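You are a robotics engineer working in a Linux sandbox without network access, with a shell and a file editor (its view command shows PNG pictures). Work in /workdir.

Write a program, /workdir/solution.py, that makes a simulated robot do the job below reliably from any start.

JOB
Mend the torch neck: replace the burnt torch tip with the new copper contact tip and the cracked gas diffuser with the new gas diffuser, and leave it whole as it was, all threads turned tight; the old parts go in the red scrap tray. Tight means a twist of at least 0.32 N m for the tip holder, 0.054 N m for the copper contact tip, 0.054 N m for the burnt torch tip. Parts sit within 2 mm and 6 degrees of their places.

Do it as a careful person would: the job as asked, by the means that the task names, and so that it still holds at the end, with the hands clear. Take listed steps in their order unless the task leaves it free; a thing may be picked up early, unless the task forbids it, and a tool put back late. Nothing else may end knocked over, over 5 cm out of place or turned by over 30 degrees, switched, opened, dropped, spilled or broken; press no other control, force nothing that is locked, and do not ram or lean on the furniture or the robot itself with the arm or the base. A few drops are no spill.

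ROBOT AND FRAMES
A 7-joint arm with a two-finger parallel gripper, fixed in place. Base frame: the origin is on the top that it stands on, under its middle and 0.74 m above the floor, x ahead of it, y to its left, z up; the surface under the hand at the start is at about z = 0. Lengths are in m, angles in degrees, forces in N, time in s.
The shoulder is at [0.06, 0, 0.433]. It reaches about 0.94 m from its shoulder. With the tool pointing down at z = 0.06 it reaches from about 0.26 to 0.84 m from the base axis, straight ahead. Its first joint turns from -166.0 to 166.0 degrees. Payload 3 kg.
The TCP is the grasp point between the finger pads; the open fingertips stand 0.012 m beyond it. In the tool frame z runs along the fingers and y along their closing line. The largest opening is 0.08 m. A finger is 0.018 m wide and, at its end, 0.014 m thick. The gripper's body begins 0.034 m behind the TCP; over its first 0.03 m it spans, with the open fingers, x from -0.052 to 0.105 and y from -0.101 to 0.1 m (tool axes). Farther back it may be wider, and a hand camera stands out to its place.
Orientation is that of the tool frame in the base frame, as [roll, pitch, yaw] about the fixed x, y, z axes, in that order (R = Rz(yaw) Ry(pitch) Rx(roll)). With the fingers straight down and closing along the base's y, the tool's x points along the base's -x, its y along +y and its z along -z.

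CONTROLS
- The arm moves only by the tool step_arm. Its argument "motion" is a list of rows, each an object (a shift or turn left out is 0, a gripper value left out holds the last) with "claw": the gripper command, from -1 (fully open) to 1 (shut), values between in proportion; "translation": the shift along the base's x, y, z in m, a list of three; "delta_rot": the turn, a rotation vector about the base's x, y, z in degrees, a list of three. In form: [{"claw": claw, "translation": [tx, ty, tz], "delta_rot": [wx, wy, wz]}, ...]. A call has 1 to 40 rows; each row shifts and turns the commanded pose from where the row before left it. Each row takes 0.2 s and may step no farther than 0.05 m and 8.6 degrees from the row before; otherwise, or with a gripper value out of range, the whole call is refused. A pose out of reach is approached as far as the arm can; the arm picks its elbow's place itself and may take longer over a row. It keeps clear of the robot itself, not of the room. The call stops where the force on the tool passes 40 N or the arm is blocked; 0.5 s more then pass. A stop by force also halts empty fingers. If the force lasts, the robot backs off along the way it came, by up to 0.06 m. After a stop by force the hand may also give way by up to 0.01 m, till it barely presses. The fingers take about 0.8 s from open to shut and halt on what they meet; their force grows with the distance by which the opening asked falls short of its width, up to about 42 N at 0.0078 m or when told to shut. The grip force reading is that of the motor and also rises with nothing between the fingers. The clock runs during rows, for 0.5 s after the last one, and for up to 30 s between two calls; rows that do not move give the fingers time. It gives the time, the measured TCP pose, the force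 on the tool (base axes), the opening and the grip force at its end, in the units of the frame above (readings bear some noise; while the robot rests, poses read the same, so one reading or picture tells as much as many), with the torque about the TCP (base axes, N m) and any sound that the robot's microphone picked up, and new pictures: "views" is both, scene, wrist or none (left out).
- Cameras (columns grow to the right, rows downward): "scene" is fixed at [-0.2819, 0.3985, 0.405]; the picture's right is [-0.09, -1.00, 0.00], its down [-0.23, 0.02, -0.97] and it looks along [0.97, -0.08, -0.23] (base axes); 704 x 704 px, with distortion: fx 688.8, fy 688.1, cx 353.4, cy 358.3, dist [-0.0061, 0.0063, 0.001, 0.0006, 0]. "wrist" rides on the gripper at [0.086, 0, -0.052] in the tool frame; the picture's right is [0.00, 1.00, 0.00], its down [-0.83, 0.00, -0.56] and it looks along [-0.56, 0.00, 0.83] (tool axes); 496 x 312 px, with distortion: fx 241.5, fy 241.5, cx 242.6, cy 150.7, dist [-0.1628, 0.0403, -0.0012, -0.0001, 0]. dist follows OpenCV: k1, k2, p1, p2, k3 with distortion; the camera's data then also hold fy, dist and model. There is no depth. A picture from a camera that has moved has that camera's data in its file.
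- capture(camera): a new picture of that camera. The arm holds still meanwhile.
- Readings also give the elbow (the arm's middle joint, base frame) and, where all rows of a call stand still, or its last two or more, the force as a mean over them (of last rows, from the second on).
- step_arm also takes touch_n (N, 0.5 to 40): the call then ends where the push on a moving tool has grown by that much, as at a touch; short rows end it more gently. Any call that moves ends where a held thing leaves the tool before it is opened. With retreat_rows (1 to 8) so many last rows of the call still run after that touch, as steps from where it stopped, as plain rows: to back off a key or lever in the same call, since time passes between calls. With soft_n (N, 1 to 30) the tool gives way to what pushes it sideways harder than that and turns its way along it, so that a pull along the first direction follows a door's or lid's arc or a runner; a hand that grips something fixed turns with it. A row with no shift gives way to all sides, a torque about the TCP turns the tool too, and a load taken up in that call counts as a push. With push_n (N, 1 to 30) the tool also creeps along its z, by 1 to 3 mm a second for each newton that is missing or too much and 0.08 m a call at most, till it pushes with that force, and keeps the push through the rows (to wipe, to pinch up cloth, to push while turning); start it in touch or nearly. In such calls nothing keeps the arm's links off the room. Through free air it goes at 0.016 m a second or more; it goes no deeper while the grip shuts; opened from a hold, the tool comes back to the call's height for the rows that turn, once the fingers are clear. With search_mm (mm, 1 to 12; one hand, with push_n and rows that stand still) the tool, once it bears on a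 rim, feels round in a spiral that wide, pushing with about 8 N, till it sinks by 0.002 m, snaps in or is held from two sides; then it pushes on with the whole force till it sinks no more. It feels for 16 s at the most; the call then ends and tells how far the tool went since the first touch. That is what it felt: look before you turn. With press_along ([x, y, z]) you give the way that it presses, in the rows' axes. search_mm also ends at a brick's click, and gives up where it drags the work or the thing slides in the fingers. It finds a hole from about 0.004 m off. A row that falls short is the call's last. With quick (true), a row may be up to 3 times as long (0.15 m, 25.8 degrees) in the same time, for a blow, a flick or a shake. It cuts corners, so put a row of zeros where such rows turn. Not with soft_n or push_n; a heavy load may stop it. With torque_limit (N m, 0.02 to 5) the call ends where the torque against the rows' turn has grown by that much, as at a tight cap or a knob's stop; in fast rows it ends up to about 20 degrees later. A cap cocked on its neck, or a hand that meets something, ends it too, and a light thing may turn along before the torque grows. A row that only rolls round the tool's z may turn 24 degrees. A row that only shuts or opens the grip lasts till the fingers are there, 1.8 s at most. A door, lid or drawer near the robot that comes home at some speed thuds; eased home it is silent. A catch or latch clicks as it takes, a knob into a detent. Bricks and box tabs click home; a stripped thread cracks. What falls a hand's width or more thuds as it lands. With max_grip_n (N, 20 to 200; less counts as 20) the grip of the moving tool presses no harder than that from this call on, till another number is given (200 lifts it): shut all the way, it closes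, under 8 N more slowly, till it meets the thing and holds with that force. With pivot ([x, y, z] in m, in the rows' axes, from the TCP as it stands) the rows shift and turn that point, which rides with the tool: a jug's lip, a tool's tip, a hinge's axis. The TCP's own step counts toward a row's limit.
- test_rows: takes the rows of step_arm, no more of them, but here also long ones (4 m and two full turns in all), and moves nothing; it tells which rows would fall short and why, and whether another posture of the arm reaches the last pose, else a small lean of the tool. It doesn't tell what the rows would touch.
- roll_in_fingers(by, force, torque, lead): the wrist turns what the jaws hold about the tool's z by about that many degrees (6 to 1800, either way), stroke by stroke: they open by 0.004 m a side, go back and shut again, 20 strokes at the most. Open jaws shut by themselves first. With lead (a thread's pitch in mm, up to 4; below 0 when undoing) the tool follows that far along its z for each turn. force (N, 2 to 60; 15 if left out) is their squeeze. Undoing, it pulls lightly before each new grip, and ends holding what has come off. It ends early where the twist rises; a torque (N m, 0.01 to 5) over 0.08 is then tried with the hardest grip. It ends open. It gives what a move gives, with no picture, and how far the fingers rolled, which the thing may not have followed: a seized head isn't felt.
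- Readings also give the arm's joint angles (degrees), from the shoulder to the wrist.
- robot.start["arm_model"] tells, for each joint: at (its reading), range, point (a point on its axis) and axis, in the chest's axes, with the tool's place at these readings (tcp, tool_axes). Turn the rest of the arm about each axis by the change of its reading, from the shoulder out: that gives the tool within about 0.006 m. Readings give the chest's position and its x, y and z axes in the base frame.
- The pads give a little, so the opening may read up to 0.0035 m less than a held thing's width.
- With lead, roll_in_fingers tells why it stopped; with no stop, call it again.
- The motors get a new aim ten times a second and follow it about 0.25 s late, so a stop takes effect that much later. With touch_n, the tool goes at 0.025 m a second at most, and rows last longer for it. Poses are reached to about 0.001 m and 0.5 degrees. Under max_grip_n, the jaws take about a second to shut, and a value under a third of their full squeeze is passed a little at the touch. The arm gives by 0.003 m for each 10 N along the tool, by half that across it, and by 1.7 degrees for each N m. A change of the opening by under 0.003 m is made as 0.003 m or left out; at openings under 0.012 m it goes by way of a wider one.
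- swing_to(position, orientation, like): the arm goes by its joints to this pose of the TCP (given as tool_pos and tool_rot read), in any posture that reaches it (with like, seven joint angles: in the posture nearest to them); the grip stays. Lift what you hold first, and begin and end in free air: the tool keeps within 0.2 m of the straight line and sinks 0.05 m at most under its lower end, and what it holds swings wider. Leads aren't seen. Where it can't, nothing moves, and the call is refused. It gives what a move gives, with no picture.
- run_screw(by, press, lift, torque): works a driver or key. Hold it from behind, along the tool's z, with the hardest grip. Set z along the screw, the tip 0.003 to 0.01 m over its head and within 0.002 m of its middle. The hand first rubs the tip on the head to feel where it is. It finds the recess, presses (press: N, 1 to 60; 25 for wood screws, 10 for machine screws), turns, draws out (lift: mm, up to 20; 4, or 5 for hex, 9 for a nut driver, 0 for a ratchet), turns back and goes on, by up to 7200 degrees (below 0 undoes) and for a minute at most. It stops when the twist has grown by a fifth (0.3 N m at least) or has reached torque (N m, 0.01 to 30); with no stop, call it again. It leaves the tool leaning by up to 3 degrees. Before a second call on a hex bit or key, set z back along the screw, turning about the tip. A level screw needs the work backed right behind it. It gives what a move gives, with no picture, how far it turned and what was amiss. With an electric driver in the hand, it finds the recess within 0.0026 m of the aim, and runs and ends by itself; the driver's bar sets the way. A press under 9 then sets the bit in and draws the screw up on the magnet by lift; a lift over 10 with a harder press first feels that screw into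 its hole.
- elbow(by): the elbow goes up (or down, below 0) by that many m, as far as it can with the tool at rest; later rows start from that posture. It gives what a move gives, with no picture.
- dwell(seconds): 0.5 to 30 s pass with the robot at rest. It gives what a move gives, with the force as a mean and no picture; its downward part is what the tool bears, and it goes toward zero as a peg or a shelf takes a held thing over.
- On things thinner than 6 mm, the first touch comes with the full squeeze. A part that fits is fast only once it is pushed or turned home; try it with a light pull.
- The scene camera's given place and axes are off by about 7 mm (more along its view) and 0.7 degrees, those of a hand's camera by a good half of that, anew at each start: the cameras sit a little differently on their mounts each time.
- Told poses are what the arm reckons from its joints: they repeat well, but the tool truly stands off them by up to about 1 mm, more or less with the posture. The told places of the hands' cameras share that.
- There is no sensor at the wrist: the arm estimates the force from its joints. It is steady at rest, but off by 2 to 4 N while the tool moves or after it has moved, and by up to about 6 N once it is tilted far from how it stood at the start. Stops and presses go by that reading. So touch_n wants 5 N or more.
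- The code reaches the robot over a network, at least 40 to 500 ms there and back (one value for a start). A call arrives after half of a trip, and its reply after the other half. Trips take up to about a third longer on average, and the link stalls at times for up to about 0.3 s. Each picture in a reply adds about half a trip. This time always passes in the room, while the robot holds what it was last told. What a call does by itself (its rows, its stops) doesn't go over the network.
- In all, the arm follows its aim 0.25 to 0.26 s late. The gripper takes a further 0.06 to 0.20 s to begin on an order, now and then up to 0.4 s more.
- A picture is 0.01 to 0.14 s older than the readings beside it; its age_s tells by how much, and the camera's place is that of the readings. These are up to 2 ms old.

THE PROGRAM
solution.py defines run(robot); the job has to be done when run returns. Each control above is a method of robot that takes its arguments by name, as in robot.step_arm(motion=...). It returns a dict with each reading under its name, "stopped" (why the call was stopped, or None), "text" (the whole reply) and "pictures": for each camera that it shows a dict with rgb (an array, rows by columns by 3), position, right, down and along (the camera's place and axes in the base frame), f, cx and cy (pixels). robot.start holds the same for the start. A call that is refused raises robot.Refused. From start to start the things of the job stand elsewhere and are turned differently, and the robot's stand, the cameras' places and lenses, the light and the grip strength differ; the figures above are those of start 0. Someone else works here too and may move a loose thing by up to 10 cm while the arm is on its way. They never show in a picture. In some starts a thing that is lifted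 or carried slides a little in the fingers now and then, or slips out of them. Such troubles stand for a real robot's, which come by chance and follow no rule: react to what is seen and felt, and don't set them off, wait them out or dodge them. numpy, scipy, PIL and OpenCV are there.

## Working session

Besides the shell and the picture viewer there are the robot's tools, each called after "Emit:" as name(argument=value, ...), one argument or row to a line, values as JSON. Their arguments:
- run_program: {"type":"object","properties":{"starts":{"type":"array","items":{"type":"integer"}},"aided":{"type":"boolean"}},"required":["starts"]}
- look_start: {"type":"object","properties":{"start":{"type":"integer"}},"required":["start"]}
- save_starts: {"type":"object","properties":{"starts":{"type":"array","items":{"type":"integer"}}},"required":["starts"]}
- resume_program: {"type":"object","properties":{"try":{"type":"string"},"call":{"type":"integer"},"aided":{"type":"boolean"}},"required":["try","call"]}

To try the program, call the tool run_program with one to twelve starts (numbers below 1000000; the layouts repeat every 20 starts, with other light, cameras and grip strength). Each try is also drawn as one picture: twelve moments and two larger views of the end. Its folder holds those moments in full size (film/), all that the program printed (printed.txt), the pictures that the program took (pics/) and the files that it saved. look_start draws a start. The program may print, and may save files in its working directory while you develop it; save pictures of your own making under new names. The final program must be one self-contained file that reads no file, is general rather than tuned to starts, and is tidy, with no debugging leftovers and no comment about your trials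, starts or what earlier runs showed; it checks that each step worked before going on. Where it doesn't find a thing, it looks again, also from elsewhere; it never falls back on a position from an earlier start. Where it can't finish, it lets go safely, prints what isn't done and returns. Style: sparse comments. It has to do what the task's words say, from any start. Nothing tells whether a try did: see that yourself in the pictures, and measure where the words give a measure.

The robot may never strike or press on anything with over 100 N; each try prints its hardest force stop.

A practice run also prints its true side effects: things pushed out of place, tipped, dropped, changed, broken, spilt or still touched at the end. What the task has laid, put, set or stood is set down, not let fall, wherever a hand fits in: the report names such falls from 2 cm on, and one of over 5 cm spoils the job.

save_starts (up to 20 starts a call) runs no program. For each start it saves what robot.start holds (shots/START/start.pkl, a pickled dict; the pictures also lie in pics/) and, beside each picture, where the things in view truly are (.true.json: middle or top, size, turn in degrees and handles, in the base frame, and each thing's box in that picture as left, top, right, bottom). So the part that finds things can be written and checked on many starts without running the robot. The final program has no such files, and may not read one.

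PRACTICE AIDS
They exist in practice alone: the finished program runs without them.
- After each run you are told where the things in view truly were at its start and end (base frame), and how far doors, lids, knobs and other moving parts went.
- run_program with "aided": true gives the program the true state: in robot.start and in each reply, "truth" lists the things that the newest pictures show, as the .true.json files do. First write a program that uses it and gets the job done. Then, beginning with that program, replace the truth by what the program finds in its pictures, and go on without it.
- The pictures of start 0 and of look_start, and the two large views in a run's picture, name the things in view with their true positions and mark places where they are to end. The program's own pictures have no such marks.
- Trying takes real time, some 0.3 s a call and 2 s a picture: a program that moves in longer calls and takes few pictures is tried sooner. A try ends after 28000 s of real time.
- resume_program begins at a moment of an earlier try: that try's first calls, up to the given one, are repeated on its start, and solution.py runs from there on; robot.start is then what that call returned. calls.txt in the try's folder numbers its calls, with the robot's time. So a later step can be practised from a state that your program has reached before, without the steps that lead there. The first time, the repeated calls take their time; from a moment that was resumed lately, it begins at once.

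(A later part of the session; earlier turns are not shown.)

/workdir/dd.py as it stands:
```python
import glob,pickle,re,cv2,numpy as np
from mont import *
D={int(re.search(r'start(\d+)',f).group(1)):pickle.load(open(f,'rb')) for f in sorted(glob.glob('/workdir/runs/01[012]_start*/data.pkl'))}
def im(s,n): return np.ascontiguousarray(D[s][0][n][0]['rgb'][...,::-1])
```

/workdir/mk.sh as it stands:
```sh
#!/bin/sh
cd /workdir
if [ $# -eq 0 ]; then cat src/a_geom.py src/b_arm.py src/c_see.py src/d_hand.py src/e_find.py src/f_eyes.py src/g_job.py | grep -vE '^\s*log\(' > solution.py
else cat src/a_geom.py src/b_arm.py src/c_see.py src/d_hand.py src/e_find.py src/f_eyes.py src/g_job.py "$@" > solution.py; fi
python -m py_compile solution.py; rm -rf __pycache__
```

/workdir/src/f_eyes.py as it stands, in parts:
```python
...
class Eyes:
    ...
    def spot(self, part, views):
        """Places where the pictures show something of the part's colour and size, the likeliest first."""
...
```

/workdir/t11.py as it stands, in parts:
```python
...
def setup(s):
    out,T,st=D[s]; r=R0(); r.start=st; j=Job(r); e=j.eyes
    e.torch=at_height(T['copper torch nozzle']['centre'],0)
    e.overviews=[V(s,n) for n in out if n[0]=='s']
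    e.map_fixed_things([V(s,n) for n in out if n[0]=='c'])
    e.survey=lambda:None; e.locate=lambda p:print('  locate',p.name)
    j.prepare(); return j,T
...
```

View /workdir/v/a.png

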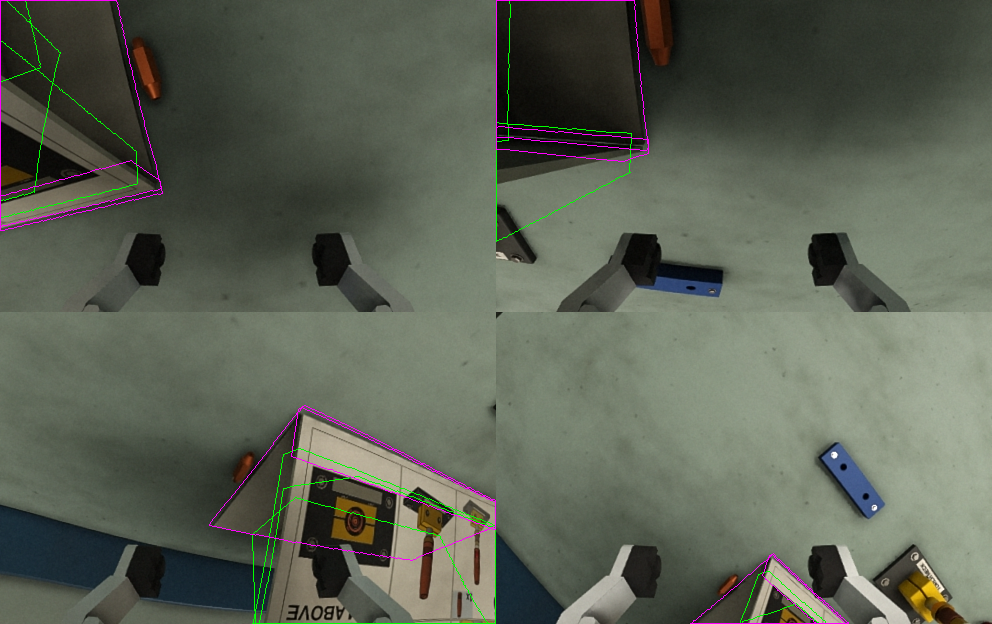

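```bash
cd /workdir && python t11.py 2>&1 | cut -c1-140; cp -r src src_v6; ./mk.sh; wc -l solution.py; grep -nE "log\(|pickle|open\(|truth" solution.py; awk 'length>120' solution.py; python -m pyflakes solution.py 2>&1 | head; cat src/c_see.py
```

```text
0 [4, 0] 149 [164, 211] [(16, 0), array([-25., -20.]), (16, 0), array([25., 20.])] tray r 0.77
1 [2, 52] 170 [157, 103] [(16, 0), array([-25., -20.]), (16, 0), array([25., 20.])] tray r 0.40
2 [4, 1] 145 [111, 252] [(16, 0), array([-25., -20.]), (16, 0), array([25., 20.])] tray r 0.40
3 [2, 0] 137 [395, 186] [(16, 0), array([-25., -20.]), (16, 0), array([25., 20.])] tray r 0.35
4 [0, 0] 123 [380, 183] [(16, 0), array([-25., -20.]), (15, 0), array([25., 20.])] tray r 0.37
5 [1, 1] 164 [287, 149] [(16, 0), array([25., 20.]), (16, 0), array([ 25., -30.])] tray r 0.35
6 [3, 1] 149 [257, 235] [(16, 0), array([-25., -20.]), (16, 0), array([-25.,  30.])] tray r 0.83
7 [4, 2] 181 [128, 296] [(16, 0), array([-25., -20.]), (15, 0), array([25., 20.])] tray r 0.42
8 [9, 1] 99 [141, 146] [(16, 0), array([-25., -20.]), (16, 0), array([25., 20.])] tray r 0.76
9 [5, 2] 135 [274, 138] [(16, 0), array([-25., -20.]), (16, 0), array([25., 20.])] tray r 0.40
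10 [11, 1] 131 [93, 221] [(16, 0), array([-25., -20.]), (16, 0), array([25., 20.])] tray r 0.39
11 [7, 1] 157 [97, 102] [(16, 0), array([-25., -20.]), (16, 0), array([25., 20.])] tray r 0.34
12 [3, 1] 147 [281, 169] [(16, 0), array([-25., -20.]), (16, 0), array([25., 20.])] tray r 0.35
13 [72, 1] 129 [171, 81] [(16, 0), array([-25., -20.]), (16, 0), array([-25.,  30.])] tray r 0.82
14 [3, 2] 179 [238, 207] [(16, 0), array([-25., -20.]), (16, 0), array([25., 20.])] tray r 0.34
15 [2, 1] 175 [111, 269] [(16, 0), array([-25., -20.]), (16, 0), array([25., 20.])] tray r 0.80
16 [6, 1] 152 [252, 289] [(15, 9), array([-25., -20.]), (16, 9), array([-25.,  30.])] tray r 0.83
17 [1, 2] 127 [174, 96] [(16, 0), array([-25., -20.]), (16, 0), array([25., 20.])] tray r 0.43
18 [2, 1] 161 [137, 100] [(16, 0), array([-25., -20.]), (16, 0), array([-25.,  30.])] tray r 0.82
19 [2, 0] 197 [230, 306] [(16, 0), array([25., 20.]), (15, 0), array([45., -0.])] tray r 0.29
1832 solution.py
525:    tints = np.log(pixels[:, ::2] / pixels[:, 1:2])
554:        self.warm, self.blue = np.log(rgb[..., 0] / rgb[..., 1]), np.log(rgb[..., 2] / rgb[..., 1])
1295:            evidence = sum(np.log(part.fit([one], centre, -axis, True)[2] / part.fit([one], centre, axis, True)[2])
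python3.13: No module named pyflakes


# ---------------------------------------------------------------- pictures

def undistort(pixels, lens):
    fx, fy, cx, cy, *dist = lens
    points, matrix = np.array(pixels, float).reshape(-1, 1, 2), np.array([[fx, 0, cx], [0, fy, cy], [0, 0, 1]])
    return cv2.undistortPointsIter(points, matrix, np.array(dist), None, None, (3, 30, 1e-6))[:, 0] * fx


@functools.lru_cache
def pixel_rays(shape, lens):
    pixels = np.dstack(np.mgrid[:shape[0], :shape[1]][::-1])
    return undistort(pixels, lens).reshape(pixels.shape).astype(np.float32)


def bench_tone(rgb):
    """The bench's colour in this picture's light: that of the least reddish of its pale stretches."""
    pixels = rgb[::3, ::3].reshape(-1, 3)
    tints = np.log(pixels[:, ::2] / pixels[:, 1:2])
    pale = (np.abs(tints + 0.09).max(1) < 0.19) & (pixels[:, 1] > 55)
    if pale.mean() < 0.03:
        return np.float32([120, 132, 121])
    pixels, tints = pixels[pale], tints[pale]
    near = tints[:, 0] <= np.percentile(tints[:, 0], 20)
    for _ in range(4):
        distances = np.abs(tints - np.median(tints[near], 0)).max(1)
        near = distances < distances.min() + 0.06
    return np.median(pixels[near], 0)


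class View:
    """A picture with its camera; fix holds the mount's error as a turn and a shift."""

    def __init__(self, picture, fix=np.zeros(6), hand=None):
        self.scale = np.array([picture["f"], picture.get("fy", picture["f"])])
        self.middle = np.array([picture["cx"], picture["cy"]])
        self.dist = np.array(picture.get("dist", np.zeros(5)), float)
        self.lens = (*self.scale, *self.middle, *self.dist)
        self.told_axes = Rotation.from_matrix(
            np.column_stack([picture["right"], picture["down"], picture["along"]])).as_matrix()
        self.told_place = np.array(picture["position"], float)
        self.hand = hand
        self.correct(fix)

        rgb = cv2.GaussianBlur(np.asarray(picture["rgb"], np.float32), (0, 0), 0.6) + 6
        rgb = rgb / bench_tone(rgb)
        self.shape = rgb.shape[:2]
        self.warm, self.blue = np.log(rgb[..., 0] / rgb[..., 1]), np.log(rgb[..., 2] / rgb[..., 1])
        self.light, self.red = rgb.mean(2), np.ascontiguousarray(rgb[..., 0])
        self.tan = cv2.GaussianBlur(self.warm - 0.5 * self.blue, (0, 0), 1.1)
        self.copper = 0.9 * rgb[..., 0] - 1.3 * rgb[..., 1] + 0.4 * rgb[..., 2]

    def correct(self, fix):
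        self.axes = self.told_axes @ turn(fix[:3])
        self.place = self.told_place + self.told_axes @ fix[3:]

    def flat(self, points):
        """Where points would show without distortion, in pixels from the middle."""
        local = (points - self.place) @ self.axes
        return local[..., :2] / np.maximum(local[..., 2:], 0.005) * self.scale[0]

    def pixels(self, points):
        x, y = np.moveaxis(self.flat(points) / self.scale[0], -1, 0)
        k1, k2, p1, p2, k3 = self.dist
        r = np.minimum(x * x + y * y, 3)
        gain = 1 + r * (k1 + r * (k2 + r * k3))
        return np.stack([x * gain + 2 * p1 * x * y + p2 * (r + 2 * x * x),
                         y * gain + 2 * p2 * x * y + p1 * (r + 2 * y * y)], -1) * self.scale + self.middle

    def straight(self, pixels):
        return undistort(pixels, self.lens)

    def on_plane(self, flat, point, normal=UP):
        rays = np.column_stack([flat / self.scale[0], np.ones(len(flat))]) @ self.axes.T
        return self.place + rays * ((point - self.place) @ normal / (rays @ normal))[:, None]

    def pixel_size(self, point):
        return norm(point - self.place) / self.scale[0]

    def sample(self, image, points, outside=np.nan):
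        where = np.clip(self.pixels(points), -9, 9999).astype(np.float32)
        return cv2.remap(image.astype(np.float32), where.reshape(-1, where.shape[-2], 2), None, cv2.INTER_LINEAR,
                         borderMode=cv2.BORDER_CONSTANT, borderValue=outside).reshape(where.shape[:-1])

    def cover(self, groups, grow=0):
        """The pixels that the convex hulls of these groups of points take up."""
        mask = np.zeros((1000, 1000), np.uint8)
        for points in groups:
            depth = (points - self.place) @ self.axes[:, 2] - 0.01
            front, back = points[depth > 0], points[depth <= 0]
            share = depth[depth > 0, None] / (depth[depth > 0, None] - depth[depth <= 0])
            cuts = front[:, None] + share[..., None] * (back - front[:, None])
            if len(front):
                flat = self.flat(np.vstack([front, cuts.reshape(-1, 3)])) + 500
                cv2.fillConvexPoly(mask, cv2.convexHull(np.round(flat).astype(np.int32)), 1)
        return widen(cv2.remap(mask, pixel_rays(self.shape, self.lens) + 500, None, cv2.INTER_NEAREST), grow)

    def fingers(self, grow=5):
        if self.hand is None:
            return np.zeros(self.shape, bool)
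        place, axes, opening = self.hand
        points = finger_balls(opening)[:, :3]
        halves = [points[(side * points[:, 1] >= 0) & zone] for side in (-1, 1)
                  for zone in (points[:, 2] > -0.01, points[:, 2] < -0.005)]
        halves += [np.vstack([h, h[h[:, 2] < -0.02] - [0, 0, 0.02]]) for h in halves[1::2]]
        return self.cover([place + h @ axes.T for h in halves], grow)

    def colour(self, name):
        warm, blue, light = self.warm, self.blue, self.light
        if name == "yellow":
            return (blue < -1.2) & (warm > 0.1) & (warm < 0.6)
        if name == "red":
            return (warm > 0.9) & (blue > -0.25)
        if name == "blue":
            return (warm < -0.15) & (blue > 0.35)
        if name == "copper":
            return ((warm > 0.38) | (self.copper > 0.3)) & (blue < -0.3 * warm) & (blue > -1.1)
        if name == "paper":
            return (warm > 0.05) & (warm < 0.26) & (blue > -0.22) & (light > 0.4)
        return (np.abs(warm) < 0.06) & (np.abs(blue) < 0.1) & (light > 0.45)


def widen(mask, by):
    return cv2.dilate(mask.astype(np.uint8), cv2.getStructuringElement(cv2.MORPH_ELLIPSE, (2 * by + 1,) * 2)) > 0


def blobs(mask, least, join=1):
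    """The connected patches of a mask, largest first."""
    joined = ~widen(~widen(mask, join), join)
    count, labels, stats, _ = cv2.connectedComponentsWithStats(joined.astype(np.uint8))
    order = sorted(range(1, count), key=lambda i: -stats[i, cv2.CC_STAT_AREA])
    return [labels == i for i in order[:40] if stats[i, cv2.CC_STAT_AREA] >= least]


def outline(view, mask, contrast, hidden):
    """The rim of a mask's largest patch, placed finer than a pixel where contrast falls by half."""
    rims, _ = cv2.findContours(mask.astype(np.uint8), cv2.RETR_EXTERNAL, cv2.CHAIN_APPROX_NONE)
    rim = max(rims, key=cv2.contourArea, default=np.zeros((0, 1, 2), int))[:, 0]
    if len(rim) < 24:
        return None
    along = np.roll(rim, 2, 0) - np.roll(rim, -2, 0)
    outward = np.column_stack([along[:, 1], -along[:, 0]]) / np.maximum(norm(along), 1)[:, None]
    steps, step = np.linspace(-1.5, 3, 26, retstep=True)
    where = (rim[:, None] + outward[:, None] * steps[:, None]).astype(np.float32)
    profiles = cv2.remap(contrast.astype(np.float32), where, None, cv2.INTER_LINEAR)
    share = (profiles - profiles[:, -1:]) / (profiles[:, :1] - profiles[:, -1:] + 1e-6)
    edge = rim + outward * (steps[0] + step * (np.clip(2 * share - 0.5, 0, 1).sum(1) - 0.5))[:, None]
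    shown = ~cv2.remap(hidden.astype(np.uint8), where, None, cv2.INTER_NEAREST, borderValue=1).any(1)
    edge = edge[shown & (profiles[:, 0] > profiles[:, -1])]
    return view.straight(edge[::max(1, len(edge) // 120)]) if len(edge) >= 20 else None


def outside_by(points, shape):
    """How far picture points lie outside the convex hull of shape."""
    hull = shape[cv2.convexHull(shape.astype(np.float32), returnPoints=False)[:, 0]]
    edges = np.roll(hull, -1, 0) - hull
    normals = np.column_stack([edges[:, 1], -edges[:, 0]]) / (norm(edges)[:, None] + 1e-9)
    return (points @ normals.T - (hull * normals).sum(1)).max(1)


def fit_outline(pieces_of, guess, spread, seen):
    """Moves a body of convex pieces till it shows the rims seen; gives its values and the misfit in pixels."""
    guess, spread = np.array(guess, float), np.array(spread, float)

    def misses(x):
        pieces = pieces_of(guess + x[:-1] * spread)
        return np.concatenate([np.min([outside_by(rim, view.flat(p)) for p in pieces], 0) - 0.5 * x[-1]
                               for view, rim in seen])

    x = np.zeros(len(guess) + 1)
    for loss in ("soft_l1", "cauchy"):
        x = least_squares(lambda x: np.concatenate([2 * misses(x), 0.5 * x]), x, loss=loss, max_nfev=20).x
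    return guess + x[:-1] * spread, float(np.sqrt(np.mean(np.minimum(misses(x) ** 2, 1.5 ** 2))))


def rectangle(half_x, half_y, z=0.0, count=6):
    corners = np.array([(-1, -1), (1, -1), (1, 1), (-1, 1)]) * [half_x, half_y]
    rim = np.linspace(corners, np.roll(corners, -1, 0), 2 * count + 1)[1::2].reshape(-1, 2)
    return np.column_stack([rim, np.full(len(rim), z)])


def match(maps, inside, outside, poses, steps, rounds=4):
    """The pose (x, y, yaw) that lays the inside points on high and the outside points on low parts of the maps."""
    points = np.vstack([inside, outside])
    weights = np.concatenate([np.full(len(inside), 1 / len(inside)), np.full(len(outside), -1 / len(outside))])

    def scores(some):
        placed = points @ np.swapaxes(turn(some[:, 2:] * UP), 1, 2) + (some * [1, 1, 0])[:, None]
        return sum(view.sample(image, placed, 0) for view, image in maps) @ weights / len(maps)

    for level in range(rounds + 1):
        if level:
            poses = np.unique((poses[:, None] + grid(*[(-1, 0, 1)] * 3) * steps / 2 ** level).reshape(-1, 3), axis=0)
        found = np.concatenate([scores(poses[i:i + 4000]) for i in range(0, len(poses), 4000)])
        poses = poses[np.argsort(-found)[:12]]
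    return poses[0], found.max()


def find_ring(view, guess, inner, outer, within, normal=UP):
    """The middle of the brightest ring with a dark bore on the plane through guess, and its contrast."""
    step = max(inner / 8, within / 250)
    frame = axes_along(normal)[:, :2]
    half, size = int((within + outer) / step) + 2, int(outer / step) + 1
    offsets = np.moveaxis(np.mgrid[-half:half + 1, -half:half + 1], 0, -1) * step
    patch = view.sample(view.red, guess + offsets @ frame.T, 0)
    radii = norm(offsets[half - size:half + size + 1, half - size:half + size + 1])
    angles = bearing(offsets[half - size:half + size + 1, half - size:half + size + 1]) % 360 // 60
    ring = (radii > inner + 0.2 * (outer - inner)) & (radii < outer - 0.2 * (outer - inner))

    def mean(zone):
        return cv2.filter2D(patch, -1, zone.astype(np.float32) / zone.sum())

    rim, bore = np.min([mean(ring & (angles == k)) for k in range(6)], 0), mean(radii < 0.8 * inner)
    score = np.where(norm(offsets) < within, (rim - bore) / (rim + bore + 0.2), -1)
    best = np.unravel_index(score.argmax(), score.shape)
    return guess + frame @ offsets[best], score[best]


def trace_bore(view, centre, radius, normal=UP):
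    """Picture points on the edge of a dark bore, or None where no round edge shows."""
    frame = axes_along(normal)[:, :2]
    ways = heading(np.arange(0, 360, 7.5))[:, :2]
    radii = np.linspace(0.6, 1.35, 46) * radius
    for _ in range(3):
        profiles = view.sample(view.red, centre + (ways @ frame.T)[:, None] * radii[:, None], 0)
        slope = np.gradient(cv2.GaussianBlur(profiles, (9, 1), 1.5), axis=1)
        weights = np.maximum(slope - 0.5 * slope.max(1, keepdims=True), 0) + 1e-9
        edge = ways * (weights @ radii / weights.sum(1))[:, None]
        circle = least_squares(lambda x: (norm(edge - x[:2] * radius) / radius - x[2]) / 0.02, [0, 0, 1], loss="cauchy")
        kept = np.abs(circle.fun) * 0.02 * radius < max(0.05 * radius, 0.5 * view.pixel_size(centre))
        points = centre + edge[kept] @ frame.T
        centre = centre + frame @ circle.x[:2] * radius
    if kept.mean() < 0.7 or abs(circle.x[2] - 1) > 0.2:
        return None
    return view.flat(points)


def fit_bore(seen, guess, radius, normal=UP, rise=0.0):
    """A bore's middle and the misfit of its traced edges; rise is how unsure its place along the normal is."""
    frame = axes_along(normal)

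    def misses(x):
        centre = guess + frame @ [x[0] / 1000, x[1] / 1000, x[2] * rise]
        return np.concatenate([(norm(view.on_plane(edge, centre, normal) - centre) - radius - x[3] / 1000)
                               / view.pixel_size(centre) for view, edge in seen] + [[0.3 * x[2], 0.3 * x[3]]])

    x = least_squares(misses, np.zeros(4), loss="soft_l1", f_scale=0.4).x
    return guess + frame @ [x[0] / 1000, x[1] / 1000, x[2] * rise], np.abs(misses(x)[:-2]).mean()


def fit_mount(seen, centre, radius):
    """The hand camera's error on its mount, and the place of a level bore that it saw from many sides."""
    spread = np.array([0.4, 0.4, 0.4, 0.004, 0.004, 0.004])

    def misses(x):
        middle = centre + [x[6] / 1000, x[7] / 1000, 0]
        out = []
        for view, edge in seen:
            view.correct(x[:6] * spread)
            out.append((norm(view.on_plane(edge, middle) - middle) - radius - x[8] / 1000) / view.pixel_size(middle))
        return np.concatenate(out + [x[:6]])

    best = least_squares(misses, np.zeros(9), loss="soft_l1")
    misfit = np.abs(misses(best.x)[:-6]).mean()
    return best.x[:6] * spread, centre + [best.x[6] / 1000, best.x[7] / 1000, 0], misfit
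```

Emit:
run_program(
  starts=[400,401,402,403,404,405,406,407,408,409],
)

```text
start 400: the program ran to its end; ended at 694 s after 220 calls; force stops 0; side effects: none; picture: runs/043_start400/film.png
truly, at the start (base frame, m): new gas diffuser middle [0.492, 0.162, 0.01], turned -93.0 degrees; copper contact tip middle [0.448, 0.183, 0.006], turned -113.0 degrees; copper torch nozzle middle [0.495, 0.283, 0.101], turned -135.0 degrees; scrap top [0.636, 0.438, 0.004], turned -135.0 degrees; red scrap tray middle [0.636, 0.438, 0.015], turned -135.0 degrees
truly, at the end (base frame, m): copper contact tip middle [0.495, 0.283, 0.119], turned -17.0 degrees; copper torch nozzle middle [0.496, 0.283, 0.101], turned -45.0 degrees; burnt torch tip middle [0.634, 0.406, 0.023], turned -45.0 degrees; cracked gas diffuser middle [0.641, 0.47, 0.014], turned -135.0 degrees; scrap top [0.637, 0.438, 0.004], turned -135.0 degrees; red scrap tray middle [0.637, 0.438, 0.015], turned -135.0 degrees; torch leaflet middle [0.616, 0.027, 0.133], turned -144.0 degrees
The torch neck is mended.

start 401: the program ran to its end; ended at 725 s after 253 calls; force stops 0; side effects: none; picture: runs/043_start401/film.png
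truly, at the start (base frame, m): new gas diffuser middle [0.751, -0.052, 0.01], turned -90.0 degrees; copper contact tip middle [0.647, 0.083, 0.014], turned -47.0 degrees; copper torch nozzle middle [0.6, 0.1, 0.101], turned 0.0 degrees; scrap top [0.39, 0.09, 0.004], turned 0.0 degrees; red scrap tray middle [0.39, 0.09, 0.015], turned 0.0 degrees; torch leaflet middle [0.56, 0.388, 0.133], turned 0.0 degrees
truly, at the end (base frame, m): copper contact tip middle [0.6, 0.1, 0.119], turned -89.0 degrees; copper torch nozzle middle [0.601, 0.1, 0.101], turned 71.0 degrees; burnt torch tip middle [0.365, 0.071, 0.023], turned 111.0 degrees; cracked gas diffuser middle [0.414, 0.11, 0.014], turned -22.0 degrees; scrap top [0.39, 0.09, 0.004], turned 0.0 degrees; red scrap tray middle [0.39, 0.09, 0.015], turned 0.0 degrees; torch leaflet middle [0.56, 0.388, 0.133], turned 0.0 degrees
The torch neck is mended.

start 402: the program ran to its end; ended at 788 s after 277 calls; force stops 0; side effects: none; picture: runs/043_start402/film.png
truly, at the start (base frame, m): new gas diffuser middle [0.43, 0.607, 0.01], turned -55.0 degrees; copper contact tip middle [0.502, 0.455, 0.006], turned 14.0 degrees; copper torch nozzle middle [0.353, 0.495, 0.101], turned 45.0 degrees; burnt torch tip middle [0.353, 0.495, 0.119], turned 45.0 degrees; scrap top [0.212, 0.339, 0.004], turned 45.0 degrees; red scrap tray middle [0.212, 0.339, 0.015], turned 45.0 degrees
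truly, at the end (base frame, m): copper contact tip middle [0.353, 0.495, 0.119], turned -23.0 degrees; copper torch nozzle middle [0.353, 0.495, 0.101], turned 75.0 degrees; burnt torch tip middle [0.208, 0.308, 0.023], turned -66.0 degrees; cracked gas diffuser middle [0.214, 0.371, 0.014], turned 55.0 degrees; scrap top [0.212, 0.339, 0.004], turned 45.0 degrees; red scrap tray middle [0.212, 0.339, 0.015], turned 45.0 degrees; torch leaflet middle [0.113, 0.694, 0.133], turned 49.0 degrees
The nozzle slipped from the fingers.
The nozzle slipped from the fingers.
The nozzle slipped from the fingers.
The torch neck is mended.

start 403: the program ran to its end; ended at 803 s after 283 calls; force stops 0; side effects: none; picture: runs/043_start403/film.png
truly, at the start (base frame, m): new gas diffuser middle [0.66, 0.126, 0.01], turned -106.0 degrees; copper contact tip middle [0.736, 0.335, 0.006], turned 48.0 degrees; copper torch nozzle middle [0.55, 0.1, 0.101], turned 0.0 degrees; scrap top [0.34, 0.09, 0.004], turned 0.0 degrees
truly, at the end (base frame, m): copper contact tip middle [0.55, 0.1, 0.119], turned -73.0 degrees; copper torch nozzle middle [0.55, 0.1, 0.101], turned 60.0 degrees; burnt torch tip middle [0.316, 0.07, 0.023], turned -79.0 degrees; cracked gas diffuser middle [0.365, 0.109, 0.014], turned 10.0 degrees; scrap top [0.34, 0.09, 0.004], turned 0.0 degrees; torch leaflet middle [0.437, 0.302, 0.133], turned 9.0 degrees; red scrap tray middle [0.34, 0.09, 0.015], turned 0.0 degrees
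The torch neck is mended.

start 404: the program ran to its end; ended at 783 s after 296 calls; force stops 0; side effects: none; picture: runs/043_start404/film.png
truly, at the start (base frame, m): new gas diffuser middle [0.746, 0.023, 0.01], turned -164.0 degrees; copper contact tip middle [0.792, 0.283, 0.006], turned 98.0 degrees; copper torch nozzle middle [0.55, 0.15, 0.101], turned 0.0 degrees; scrap top [0.34, 0.14, 0.004], turned 0.0 degrees; red scrap tray middle [0.34, 0.14, 0.015], turned 0.0 degrees; torch leaflet middle [0.521, 0.352, 0.133], turned 5.0 degrees
truly, at the end (base frame, m): copper contact tip middle [0.55, 0.15, 0.119], turned -84.0 degrees; copper torch nozzle middle [0.55, 0.15, 0.101], turned 36.0 degrees; burnt torch tip middle [0.316, 0.121, 0.023], turned 140.0 degrees; cracked gas diffuser middle [0.365, 0.161, 0.014], turned 149.0 degrees; scrap top [0.34, 0.14, 0.004], turned 0.0 degrees; torch leaflet middle [0.521, 0.352, 0.133], turned 5.0 degrees; red scrap tray middle [0.34, 0.14, 0.015], turned 0.0 degrees
The nozzle slipped from the fingers.
The new tip slipped from the fingers.
The torch neck is mended.

start 405: the program ran to its end; ended at 684 s after 233 calls; force stops 0; side effects: none; picture: runs/043_start405/film.png
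truly, at the start (base frame, m): new gas diffuser middle [0.602, 0.168, 0.01], turned 14.0 degrees; copper contact tip middle [0.723, 0.327, 0.006], turned -103.0 degrees; copper torch nozzle middle [0.5, 0.2, 0.101], turned 0.0 degrees; burnt torch tip middle [0.5, 0.2, 0.119], turned 0.0 degrees; torch leaflet middle [0.364, 0.435, 0.133], turned 10.0 degrees; red scrap tray middle [0.29, 0.19, 0.015], turned 0.0 degrees
truly, at the end (base frame, m): copper contact tip middle [0.5, 0.2, 0.119], turned 65.0 degrees; copper torch nozzle middle [0.501, 0.2, 0.101], turned 60.0 degrees; burnt torch tip middle [0.316, 0.209, 0.023], turned -90.0 degrees; cracked gas diffuser middle [0.316, 0.161, 0.014], turned 10.0 degrees; scrap top [0.29, 0.19, 0.004], turned 0.0 degrees; torch leaflet middle [0.364, 0.435, 0.133], turned 10.0 degrees; red scrap tray middle [0.29, 0.19, 0.015], turned 0.0 degrees
The torch neck is mended.

start 406: the program ran to its end; ended at 695 s after 240 calls; force stops 0; side effects: none; picture: runs/043_start406/film.png
truly, at the start (base frame, m): new gas diffuser middle [0.516, 0.095, 0.01], turned 15.0 degrees; copper contact tip middle [0.651, 0.225, 0.006], turned -120.0 degrees; copper torch nozzle middle [0.566, 0.283, 0.101], turned -135.0 degrees; scrap top [0.707, 0.438, 0.004], turned -135.0 degrees
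truly, at the end (base frame, m): copper contact tip middle [0.566, 0.283, 0.119], turned 138.0 degrees; copper torch nozzle middle [0.566, 0.283, 0.101], turned -45.0 degrees; burnt torch tip middle [0.704, 0.408, 0.023], turned -45.0 degrees; cracked gas diffuser middle [0.669, 0.443, 0.014], turned -135.0 degrees; scrap top [0.708, 0.439, 0.004], turned -135.0 degrees; red scrap tray middle [0.708, 0.439, 0.015], turned -135.0 degrees; torch leaflet middle [0.696, 0.021, 0.133], turned -143.0 degrees
The torch neck is mended.

start 407: the program ran to its end; ended at 792 s after 222 calls; force stops 0; side effects: none; picture: runs/043_start407/film.png
truly, at the start (base frame, m): new gas diffuser middle [0.746, 0.221, 0.01], turned 9.0 degrees; copper contact tip middle [0.44, 0.229, 0.006], turned 36.0 degrees; copper torch nozzle middle [0.6, 0.15, 0.101], turned 0.0 degrees; scrap top [0.39, 0.14, 0.004], turned 0.0 degrees; red scrap tray middle [0.39, 0.14, 0.015], turned 0.0 degrees
truly, at the end (base frame, m): copper contact tip middle [0.6, 0.15, 0.119], turned -77.0 degrees; copper torch nozzle middle [0.6, 0.15, 0.101], turned 56.0 degrees; burnt torch tip middle [0.365, 0.118, 0.023], turned 120.0 degrees; cracked gas diffuser middle [0.415, 0.159, 0.014], turned -10.0 degrees; scrap top [0.39, 0.14, 0.004], turned 0.0 degrees; red scrap tray middle [0.39, 0.14, 0.015], turned 0.0 degrees; torch leaflet middle [0.706, 0.408, 0.133], turned 7.0 degrees
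The torch neck is mended.

start 408: the program ran to its end; ended at 670 s after 238 calls; force stops 0; side effects: none; picture: runs/043_start408/film.png
truly, at the start (base frame, m): new gas diffuser middle [0.366, 0.268, 0.01], turned 31.0 degrees; copper contact tip middle [0.418, 0.557, 0.006], turned -20.0 degrees; copper torch nozzle middle [0.424, 0.353, 0.101], turned -135.0 degrees; scrap top [0.566, 0.509, 0.004], turned -135.0 degrees
truly, at the end (base frame, m): copper contact tip middle [0.424, 0.353, 0.119], turned 122.0 degrees; copper torch nozzle middle [0.424, 0.354, 0.101], turned -123.0 degrees; burnt torch tip middle [0.565, 0.477, 0.023], turned -54.0 degrees; cracked gas diffuser middle [0.573, 0.54, 0.014], turned -145.0 degrees; scrap top [0.566, 0.51, 0.004], turned -135.0 degrees; torch leaflet middle [0.528, 0.167, 0.133], turned -146.0 degrees; red scrap tray middle [0.566, 0.51, 0.015], turned -135.0 degrees
The torch neck is mended.

start 409: the program ran to its end; ended at 831 s after 259 calls; force stops 0; side effects: none; picture: runs/043_start409/film.png
truly, at the start (base frame, m): new gas diffuser middle [0.582, 0.572, 0.01], turned -89.0 degrees; copper contact tip middle [0.271, 0.589, 0.006], turned 176.0 degrees; copper torch nozzle middle [0.354, 0.495, 0.101], turned 45.0 degrees; scrap top [0.212, 0.339, 0.004], turned 45.0 degrees
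truly, at the end (base frame, m): copper contact tip middle [0.354, 0.495, 0.119], turned -36.0 degrees; copper torch nozzle middle [0.354, 0.496, 0.101], turned 134.0 degrees; burnt torch tip middle [0.209, 0.309, 0.023], turned -45.0 degrees; cracked gas diffuser middle [0.216, 0.372, 0.014], turned 56.0 degrees; scrap top [0.212, 0.339, 0.004], turned 45.0 degrees; red scrap tray middle [0.212, 0.339, 0.015], turned 45.0 degrees; torch leaflet middle [0.058, 0.601, 0.133], turned 52.0 degrees
The new diffuser slipped from the fingers.
The new diffuser slipped from the fingers.
The torch neck is mended.
```

```bash
cd /workdir; cat > t34.py <<'E'
from t11 import *
for s in (1,13):
    j,T=setup(s); e=j.eyes
    for p,n in ((j.new_tip,'copper contact tip'),(j.new_diffuser,'new gas diffuser')):
        j.arm.solids.pop(p.name,None)
        print(s,n,T[n]['centre'],[e.spot(p,[v]) for v in e.overviews])
E
python t34.py
```

```text
1 copper contact tip [0.647, 0.083, 0.014] [[array([0.6485, 0.0867, 0.0124])], [array([0.6473, 0.0868, 0.0124])], [array([0.647 , 0.0856, 0.0123])]]
1 new gas diffuser [0.7, -0.052, 0.01] [[array([ 0.7538, -0.052 ,  0.01  ])], [array([ 0.7533, -0.0517,  0.01  ])], [array([ 0.7529, -0.0522,  0.01  ])]]
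13 copper contact tip [0.683, 0.089, 0.006] [[array([0.6868, 0.1561, 0.0124])], [array([0.6939, 0.1608, 0.0124])], [array([0.6942, 0.1608, 0.0123])]]
13 new gas diffuser [0.419, 0.299, 0.01] [[array([0.4173, 0.3   , 0.01  ])], [], []]
```

View /workdir/runs/043_start402/film.png

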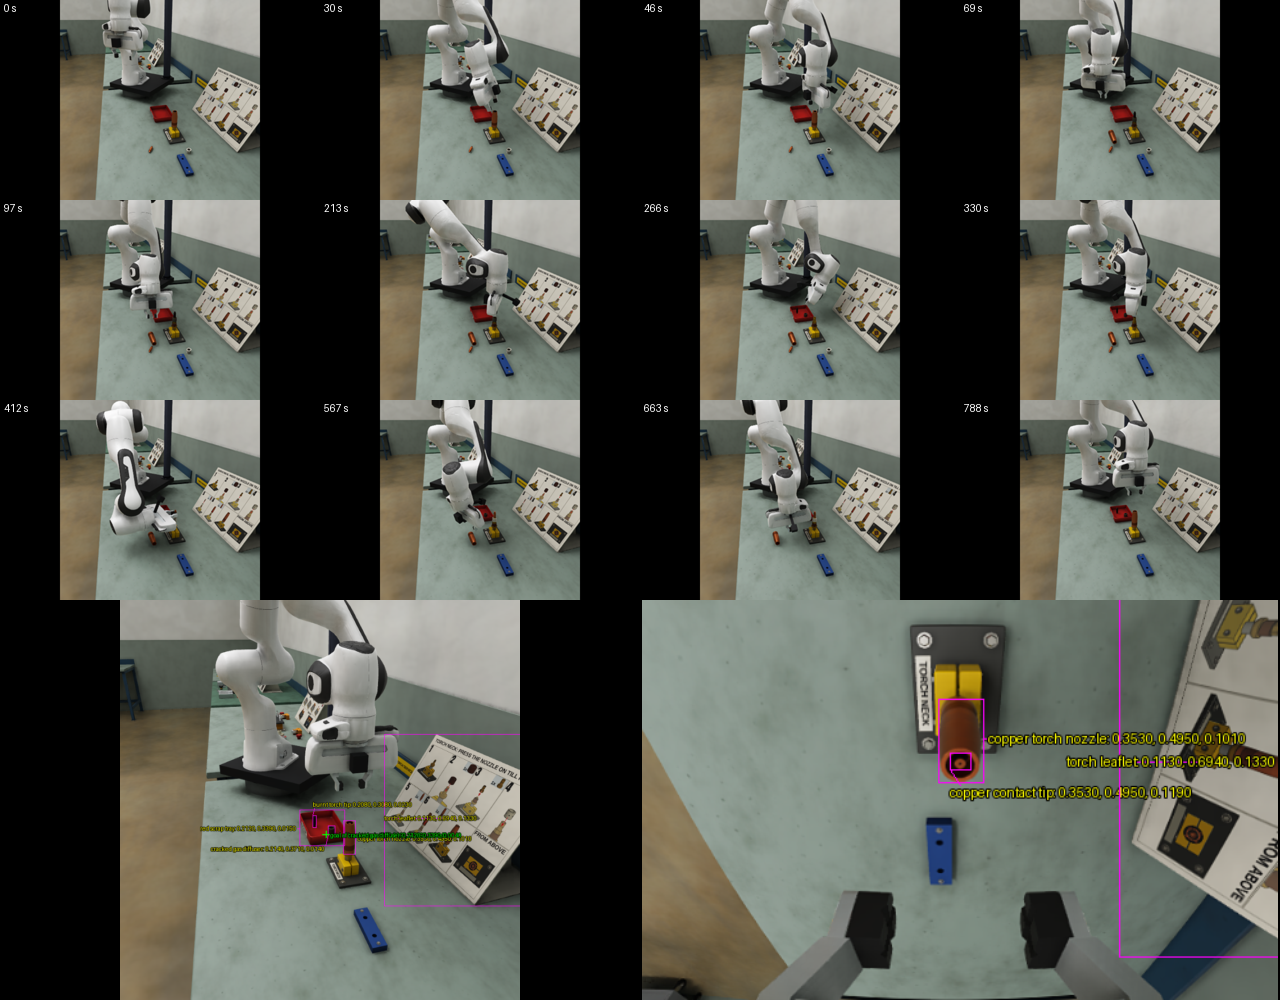

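Emit:
run_program(
  starts=[410,411,412,413,414,415,416,417,418,419],
)

```text
start 410: the program ran to its end; ended at 699 s after 218 calls; force stops 0; side effects: none; picture: runs/044_start410/film.png
truly, at the start (base frame, m): new gas diffuser middle [0.734, 0.131, 0.01], turned -143.0 degrees; copper contact tip middle [0.593, -0.122, 0.006], turned 114.0 degrees; copper torch nozzle middle [0.6, 0.05, 0.101], turned 0.0 degrees; scrap top [0.39, 0.04, 0.004], turned 0.0 degrees
truly, at the end (base frame, m): copper contact tip middle [0.6, 0.05, 0.119], turned -85.0 degrees; copper torch nozzle middle [0.6, 0.05, 0.101], turned 60.0 degrees; burnt torch tip middle [0.364, 0.024, 0.023], turned 101.0 degrees; cracked gas diffuser middle [0.415, 0.061, 0.014], turned -10.0 degrees; torch leaflet middle [0.605, 0.317, 0.133], turned -17.0 degrees; red scrap tray middle [0.39, 0.04, 0.015], turned 0.0 degrees
The torch neck is mended.

start 411: the program ran to its end; ended at 715 s after 242 calls; force stops 0; side effects: tn nozzle on the floor; picture: runs/044_start411/film.png
truly, at the start (base frame, m): new gas diffuser middle [0.754, 0.092, 0.01], turned -40.0 degrees; copper contact tip middle [0.487, -0.132, 0.006], turned 117.0 degrees; copper torch nozzle middle [0.55, 0.05, 0.101], turned 0.0 degrees; burnt torch tip middle [0.55, 0.05, 0.119], turned 0.0 degrees; scrap top [0.34, 0.04, 0.004], turned 0.0 degrees
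truly, at the end (base frame, m): neck insulator middle [0.55, 0.05, 0.07], turned 0.0 degrees; new gas diffuser middle [0.55, 0.05, 0.097], turned -39.0 degrees; tip holder middle [0.55, 0.05, 0.093], turned 0.0 degrees; copper contact tip middle [0.55, 0.05, 0.119], turned -13.0 degrees; copper torch nozzle middle [0.377, -0.5, -0.726], turned -143.0 degrees; burnt torch tip middle [0.316, 0.02, 0.023], turned 100.0 degrees; cracked gas diffuser middle [0.367, 0.06, 0.014], turned -10.0 degrees; scrap top [0.34, 0.04, 0.004], turned 0.0 degrees; torch leaflet middle [0.577, 0.339, 0.133], turned 1.0 degrees
The nozzle slipped from the fingers.
Stopping: the nozzle was not found.
Not done: press the nozzle back on.

start 412: the program ran to its end; ended at 752 s after 240 calls; force stops 0; side effects: none; picture: runs/044_start412/film.png
truly, at the start (base frame, m): new gas diffuser middle [0.656, 0.109, 0.01], turned -65.0 degrees; copper contact tip middle [0.622, 0.217, 0.006], turned 43.0 degrees; copper torch nozzle middle [0.55, 0.1, 0.101], turned 0.0 degrees; burnt torch tip middle [0.55, 0.1, 0.119], turned 0.0 degrees; scrap top [0.34, 0.09, 0.004], turned 0.0 degrees; red scrap tray middle [0.34, 0.09, 0.015], turned 0.0 degrees
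truly, at the end (base frame, m): copper contact tip middle [0.55, 0.1, 0.119], turned 35.0 degrees; copper torch nozzle middle [0.551, 0.1, 0.101], turned 70.0 degrees; burnt torch tip middle [0.314, 0.069, 0.023], turned 112.0 degrees; cracked gas diffuser middle [0.363, 0.111, 0.014], turned -20.0 degrees; scrap top [0.34, 0.09, 0.004], turned 0.0 degrees; torch leaflet middle [0.531, 0.358, 0.133], turned 2.0 degrees; red scrap tray middle [0.34, 0.09, 0.015], turned 0.0 degrees
The torch neck is mended.

start 413: the program ran to its end; ended at 754 s after 224 calls; force stops 0; side effects: none; picture: runs/044_start413/film.png
truly, at the start (base frame, m): new gas diffuser middle [0.419, 0.299, 0.01], turned 44.0 degrees; copper contact tip middle [0.694, 0.163, 0.006], turned -143.0 degrees; copper torch nozzle middle [0.6, 0.1, 0.101], turned 180.0 degrees; scrap top [0.81, 0.11, 0.004], turned 180.0 degrees
truly, at the end (base frame, m): copper contact tip middle [0.6, 0.1, 0.119], turned 108.0 degrees; copper torch nozzle middle [0.601, 0.1, 0.101], turned -100.0 degrees; burnt torch tip middle [0.785, 0.089, 0.023], turned -100.0 degrees; cracked gas diffuser middle [0.786, 0.139, 0.014], turned 149.0 degrees; scrap top [0.811, 0.11, 0.004], turned -180.0 degrees; torch leaflet middle [0.514, -0.134, 0.133], turned 170.0 degrees; red scrap tray middle [0.811, 0.11, 0.015], turned -180.0 degrees
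The torch neck is mended.

start 414: the program ran to its end; ended at 802 s after 250 calls; force stops 0; side effects: none; picture: runs/044_start414/film.png
truly, at the start (base frame, m): new gas diffuser middle [0.832, 0.058, 0.01], turned -178.0 degrees; copper contact tip middle [0.624, 0.127, 0.006], turned -74.0 degrees; copper torch nozzle middle [0.55, 0.05, 0.101], turned 0.0 degrees; scrap top [0.34, 0.04, 0.004], turned 0.0 degrees; red scrap tray middle [0.34, 0.04, 0.015], turned 0.0 degrees
truly, at the end (base frame, m): copper contact tip middle [0.55, 0.05, 0.119], turned -75.0 degrees; copper torch nozzle middle [0.551, 0.05, 0.101], turned 85.0 degrees; burnt torch tip middle [0.318, 0.02, 0.023], turned 118.0 degrees; cracked gas diffuser middle [0.367, 0.06, 0.014], turned -10.0 degrees; scrap top [0.34, 0.04, 0.004], turned 0.0 degrees; red scrap tray middle [0.34, 0.04, 0.015], turned 0.0 degrees; torch leaflet middle [0.64, 0.324, 0.133], turned 9.0 degrees
Trying again: the nozzle did not go onto the torch.
The torch neck is mended.

start 415: the program ran to its end; ended at 752 s after 245 calls; force stops 0; side effects: none; picture: runs/044_start415/film.png
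truly, at the start (base frame, m): new gas diffuser middle [0.682, 0.202, 0.01], turned -35.0 degrees; copper contact tip middle [0.496, 0.186, 0.011], turned -139.0 degrees; copper torch nozzle middle [0.566, 0.212, 0.101], turned -135.0 degrees; scrap top [0.707, 0.368, 0.004], turned -135.0 degrees
truly, at the end (base frame, m): copper contact tip middle [0.566, 0.212, 0.119], turned -175.0 degrees; copper torch nozzle middle [0.567, 0.212, 0.101], turned -56.0 degrees; burnt torch tip middle [0.704, 0.337, 0.023], turned -36.0 degrees; cracked gas diffuser middle [0.71, 0.401, 0.014], turned -136.0 degrees; scrap top [0.708, 0.368, 0.004], turned -135.0 degrees; torch leaflet middle [0.798, 0.064, 0.133], turned -143.0 degrees; red scrap tray middle [0.708, 0.368, 0.015], turned -135.0 degrees
The torch neck is mended.

start 416: the program ran to its end; ended at 674 s after 214 calls; force stops 0; side effects: none; picture: runs/044_start416/film.png
truly, at the start (base frame, m): new gas diffuser middle [0.319, 0.344, 0.01], turned -94.0 degrees; copper contact tip middle [0.249, 0.279, 0.006], turned -1.0 degrees; copper torch nozzle middle [0.2, 0.6, 0.101], turned -90.0 degrees; burnt torch tip middle [0.2, 0.6, 0.119], turned -90.0 degrees; scrap top [0.19, 0.81, 0.004], turned -90.0 degrees; torch leaflet middle [0.376, 0.705, 0.133], turned -95.0 degrees
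truly, at the end (base frame, m): copper contact tip middle [0.2, 0.6, 0.119], turned 157.0 degrees; copper torch nozzle middle [0.2, 0.601, 0.101], turned 0.0 degrees; burnt torch tip middle [0.176, 0.751, 0.01], turned 143.0 degrees; cracked gas diffuser middle [0.22, 0.786, 0.014], turned 70.0 degrees; scrap top [0.189, 0.803, 0.004], turned -90.0 degrees; torch leaflet middle [0.376, 0.705, 0.133], turned -95.0 degrees; red scrap tray middle [0.189, 0.803, 0.015], turned -90.0 degrees
The torch neck is mended.

start 417: the program ran to its end; ended at 856 s after 233 calls; force stops 0; side effects: none; picture: runs/044_start417/film.png
truly, at the start (base frame, m): new gas diffuser middle [0.448, 0.029, 0.01], turned -25.0 degrees; copper contact tip middle [0.704, 0.214, 0.006], turned -131.0 degrees; copper torch nozzle middle [0.6, 0.2, 0.101], turned 0.0 degrees; scrap top [0.39, 0.19, 0.004], turned 0.0 degrees
truly, at the end (base frame, m): copper contact tip middle [0.6, 0.2, 0.119], turned -70.0 degrees; copper torch nozzle middle [0.6, 0.201, 0.101], turned 39.0 degrees; burnt torch tip middle [0.368, 0.172, 0.023], turned -93.0 degrees; cracked gas diffuser middle [0.419, 0.21, 0.014], turned 10.0 degrees; scrap top [0.39, 0.19, 0.004], turned 0.0 degrees; torch leaflet middle [0.649, 0.46, 0.133], turned 19.0 degrees; red scrap tray middle [0.39, 0.19, 0.015], turned 0.0 degrees
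The torch neck is mended.

start 418: the program ran to its end; ended at 811 s after 262 calls; force stops 0; side effects: none; picture: runs/044_start418/film.png
truly, at the start (base frame, m): new gas diffuser middle [0.512, 0.219, 0.01], turned -11.0 degrees; copper contact tip middle [0.606, 0.127, 0.014], turned 171.0 degrees; copper torch nozzle middle [0.6, 0.1, 0.101], turned 180.0 degrees; scrap top [0.81, 0.11, 0.004], turned 180.0 degrees
truly, at the end (base frame, m): copper contact tip middle [0.6, 0.1, 0.119], turned 102.0 degrees; copper torch nozzle middle [0.601, 0.1, 0.101], turned -81.0 degrees; burnt torch tip middle [0.803, 0.09, 0.01], turned -93.0 degrees; cracked gas diffuser middle [0.786, 0.14, 0.014], turned 150.0 degrees; scrap top [0.81, 0.11, 0.004], turned -180.0 degrees; torch leaflet middle [0.619, -0.171, 0.133], turned -176.0 degrees; red scrap tray middle [0.81, 0.11, 0.015], turned -180.0 degrees
The torch neck is mended.

start 419: the program ran to its end; ended at 916 s after 301 calls; force stops 0; side effects: none; picture: runs/044_start419/film.png
truly, at the start (base frame, m): new gas diffuser middle [0.65, 0.195, 0.01], turned -126.0 degrees; copper contact tip middle [0.599, 0.12, 0.006], turned -46.0 degrees; copper torch nozzle middle [0.5, 0.05, 0.101], turned 0.0 degrees; burnt torch tip middle [0.5, 0.05, 0.119], turned 0.0 degrees; scrap top [0.29, 0.04, 0.004], turned 0.0 degrees; red scrap tray middle [0.29, 0.04, 0.015], turned 0.0 degrees
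truly, at the end (base frame, m): copper contact tip middle [0.5, 0.05, 0.119], turned -67.0 degrees; copper torch nozzle middle [0.5, 0.049, 0.101], turned -151.0 degrees; burnt torch tip middle [0.314, 0.059, 0.023], turned 119.0 degrees; cracked gas diffuser middle [0.334, 0.039, 0.014], turned 49.0 degrees; scrap top [0.29, 0.04, 0.004], turned 0.0 degrees; red scrap tray middle [0.29, 0.04, 0.015], turned 0.0 degrees; torch leaflet middle [0.518, 0.352, 0.133], turned -6.0 degrees
The nozzle slipped from the fingers.
The nozzle slipped from the fingers.
The nozzle slipped from the fingers.
The torch neck is mended.
```

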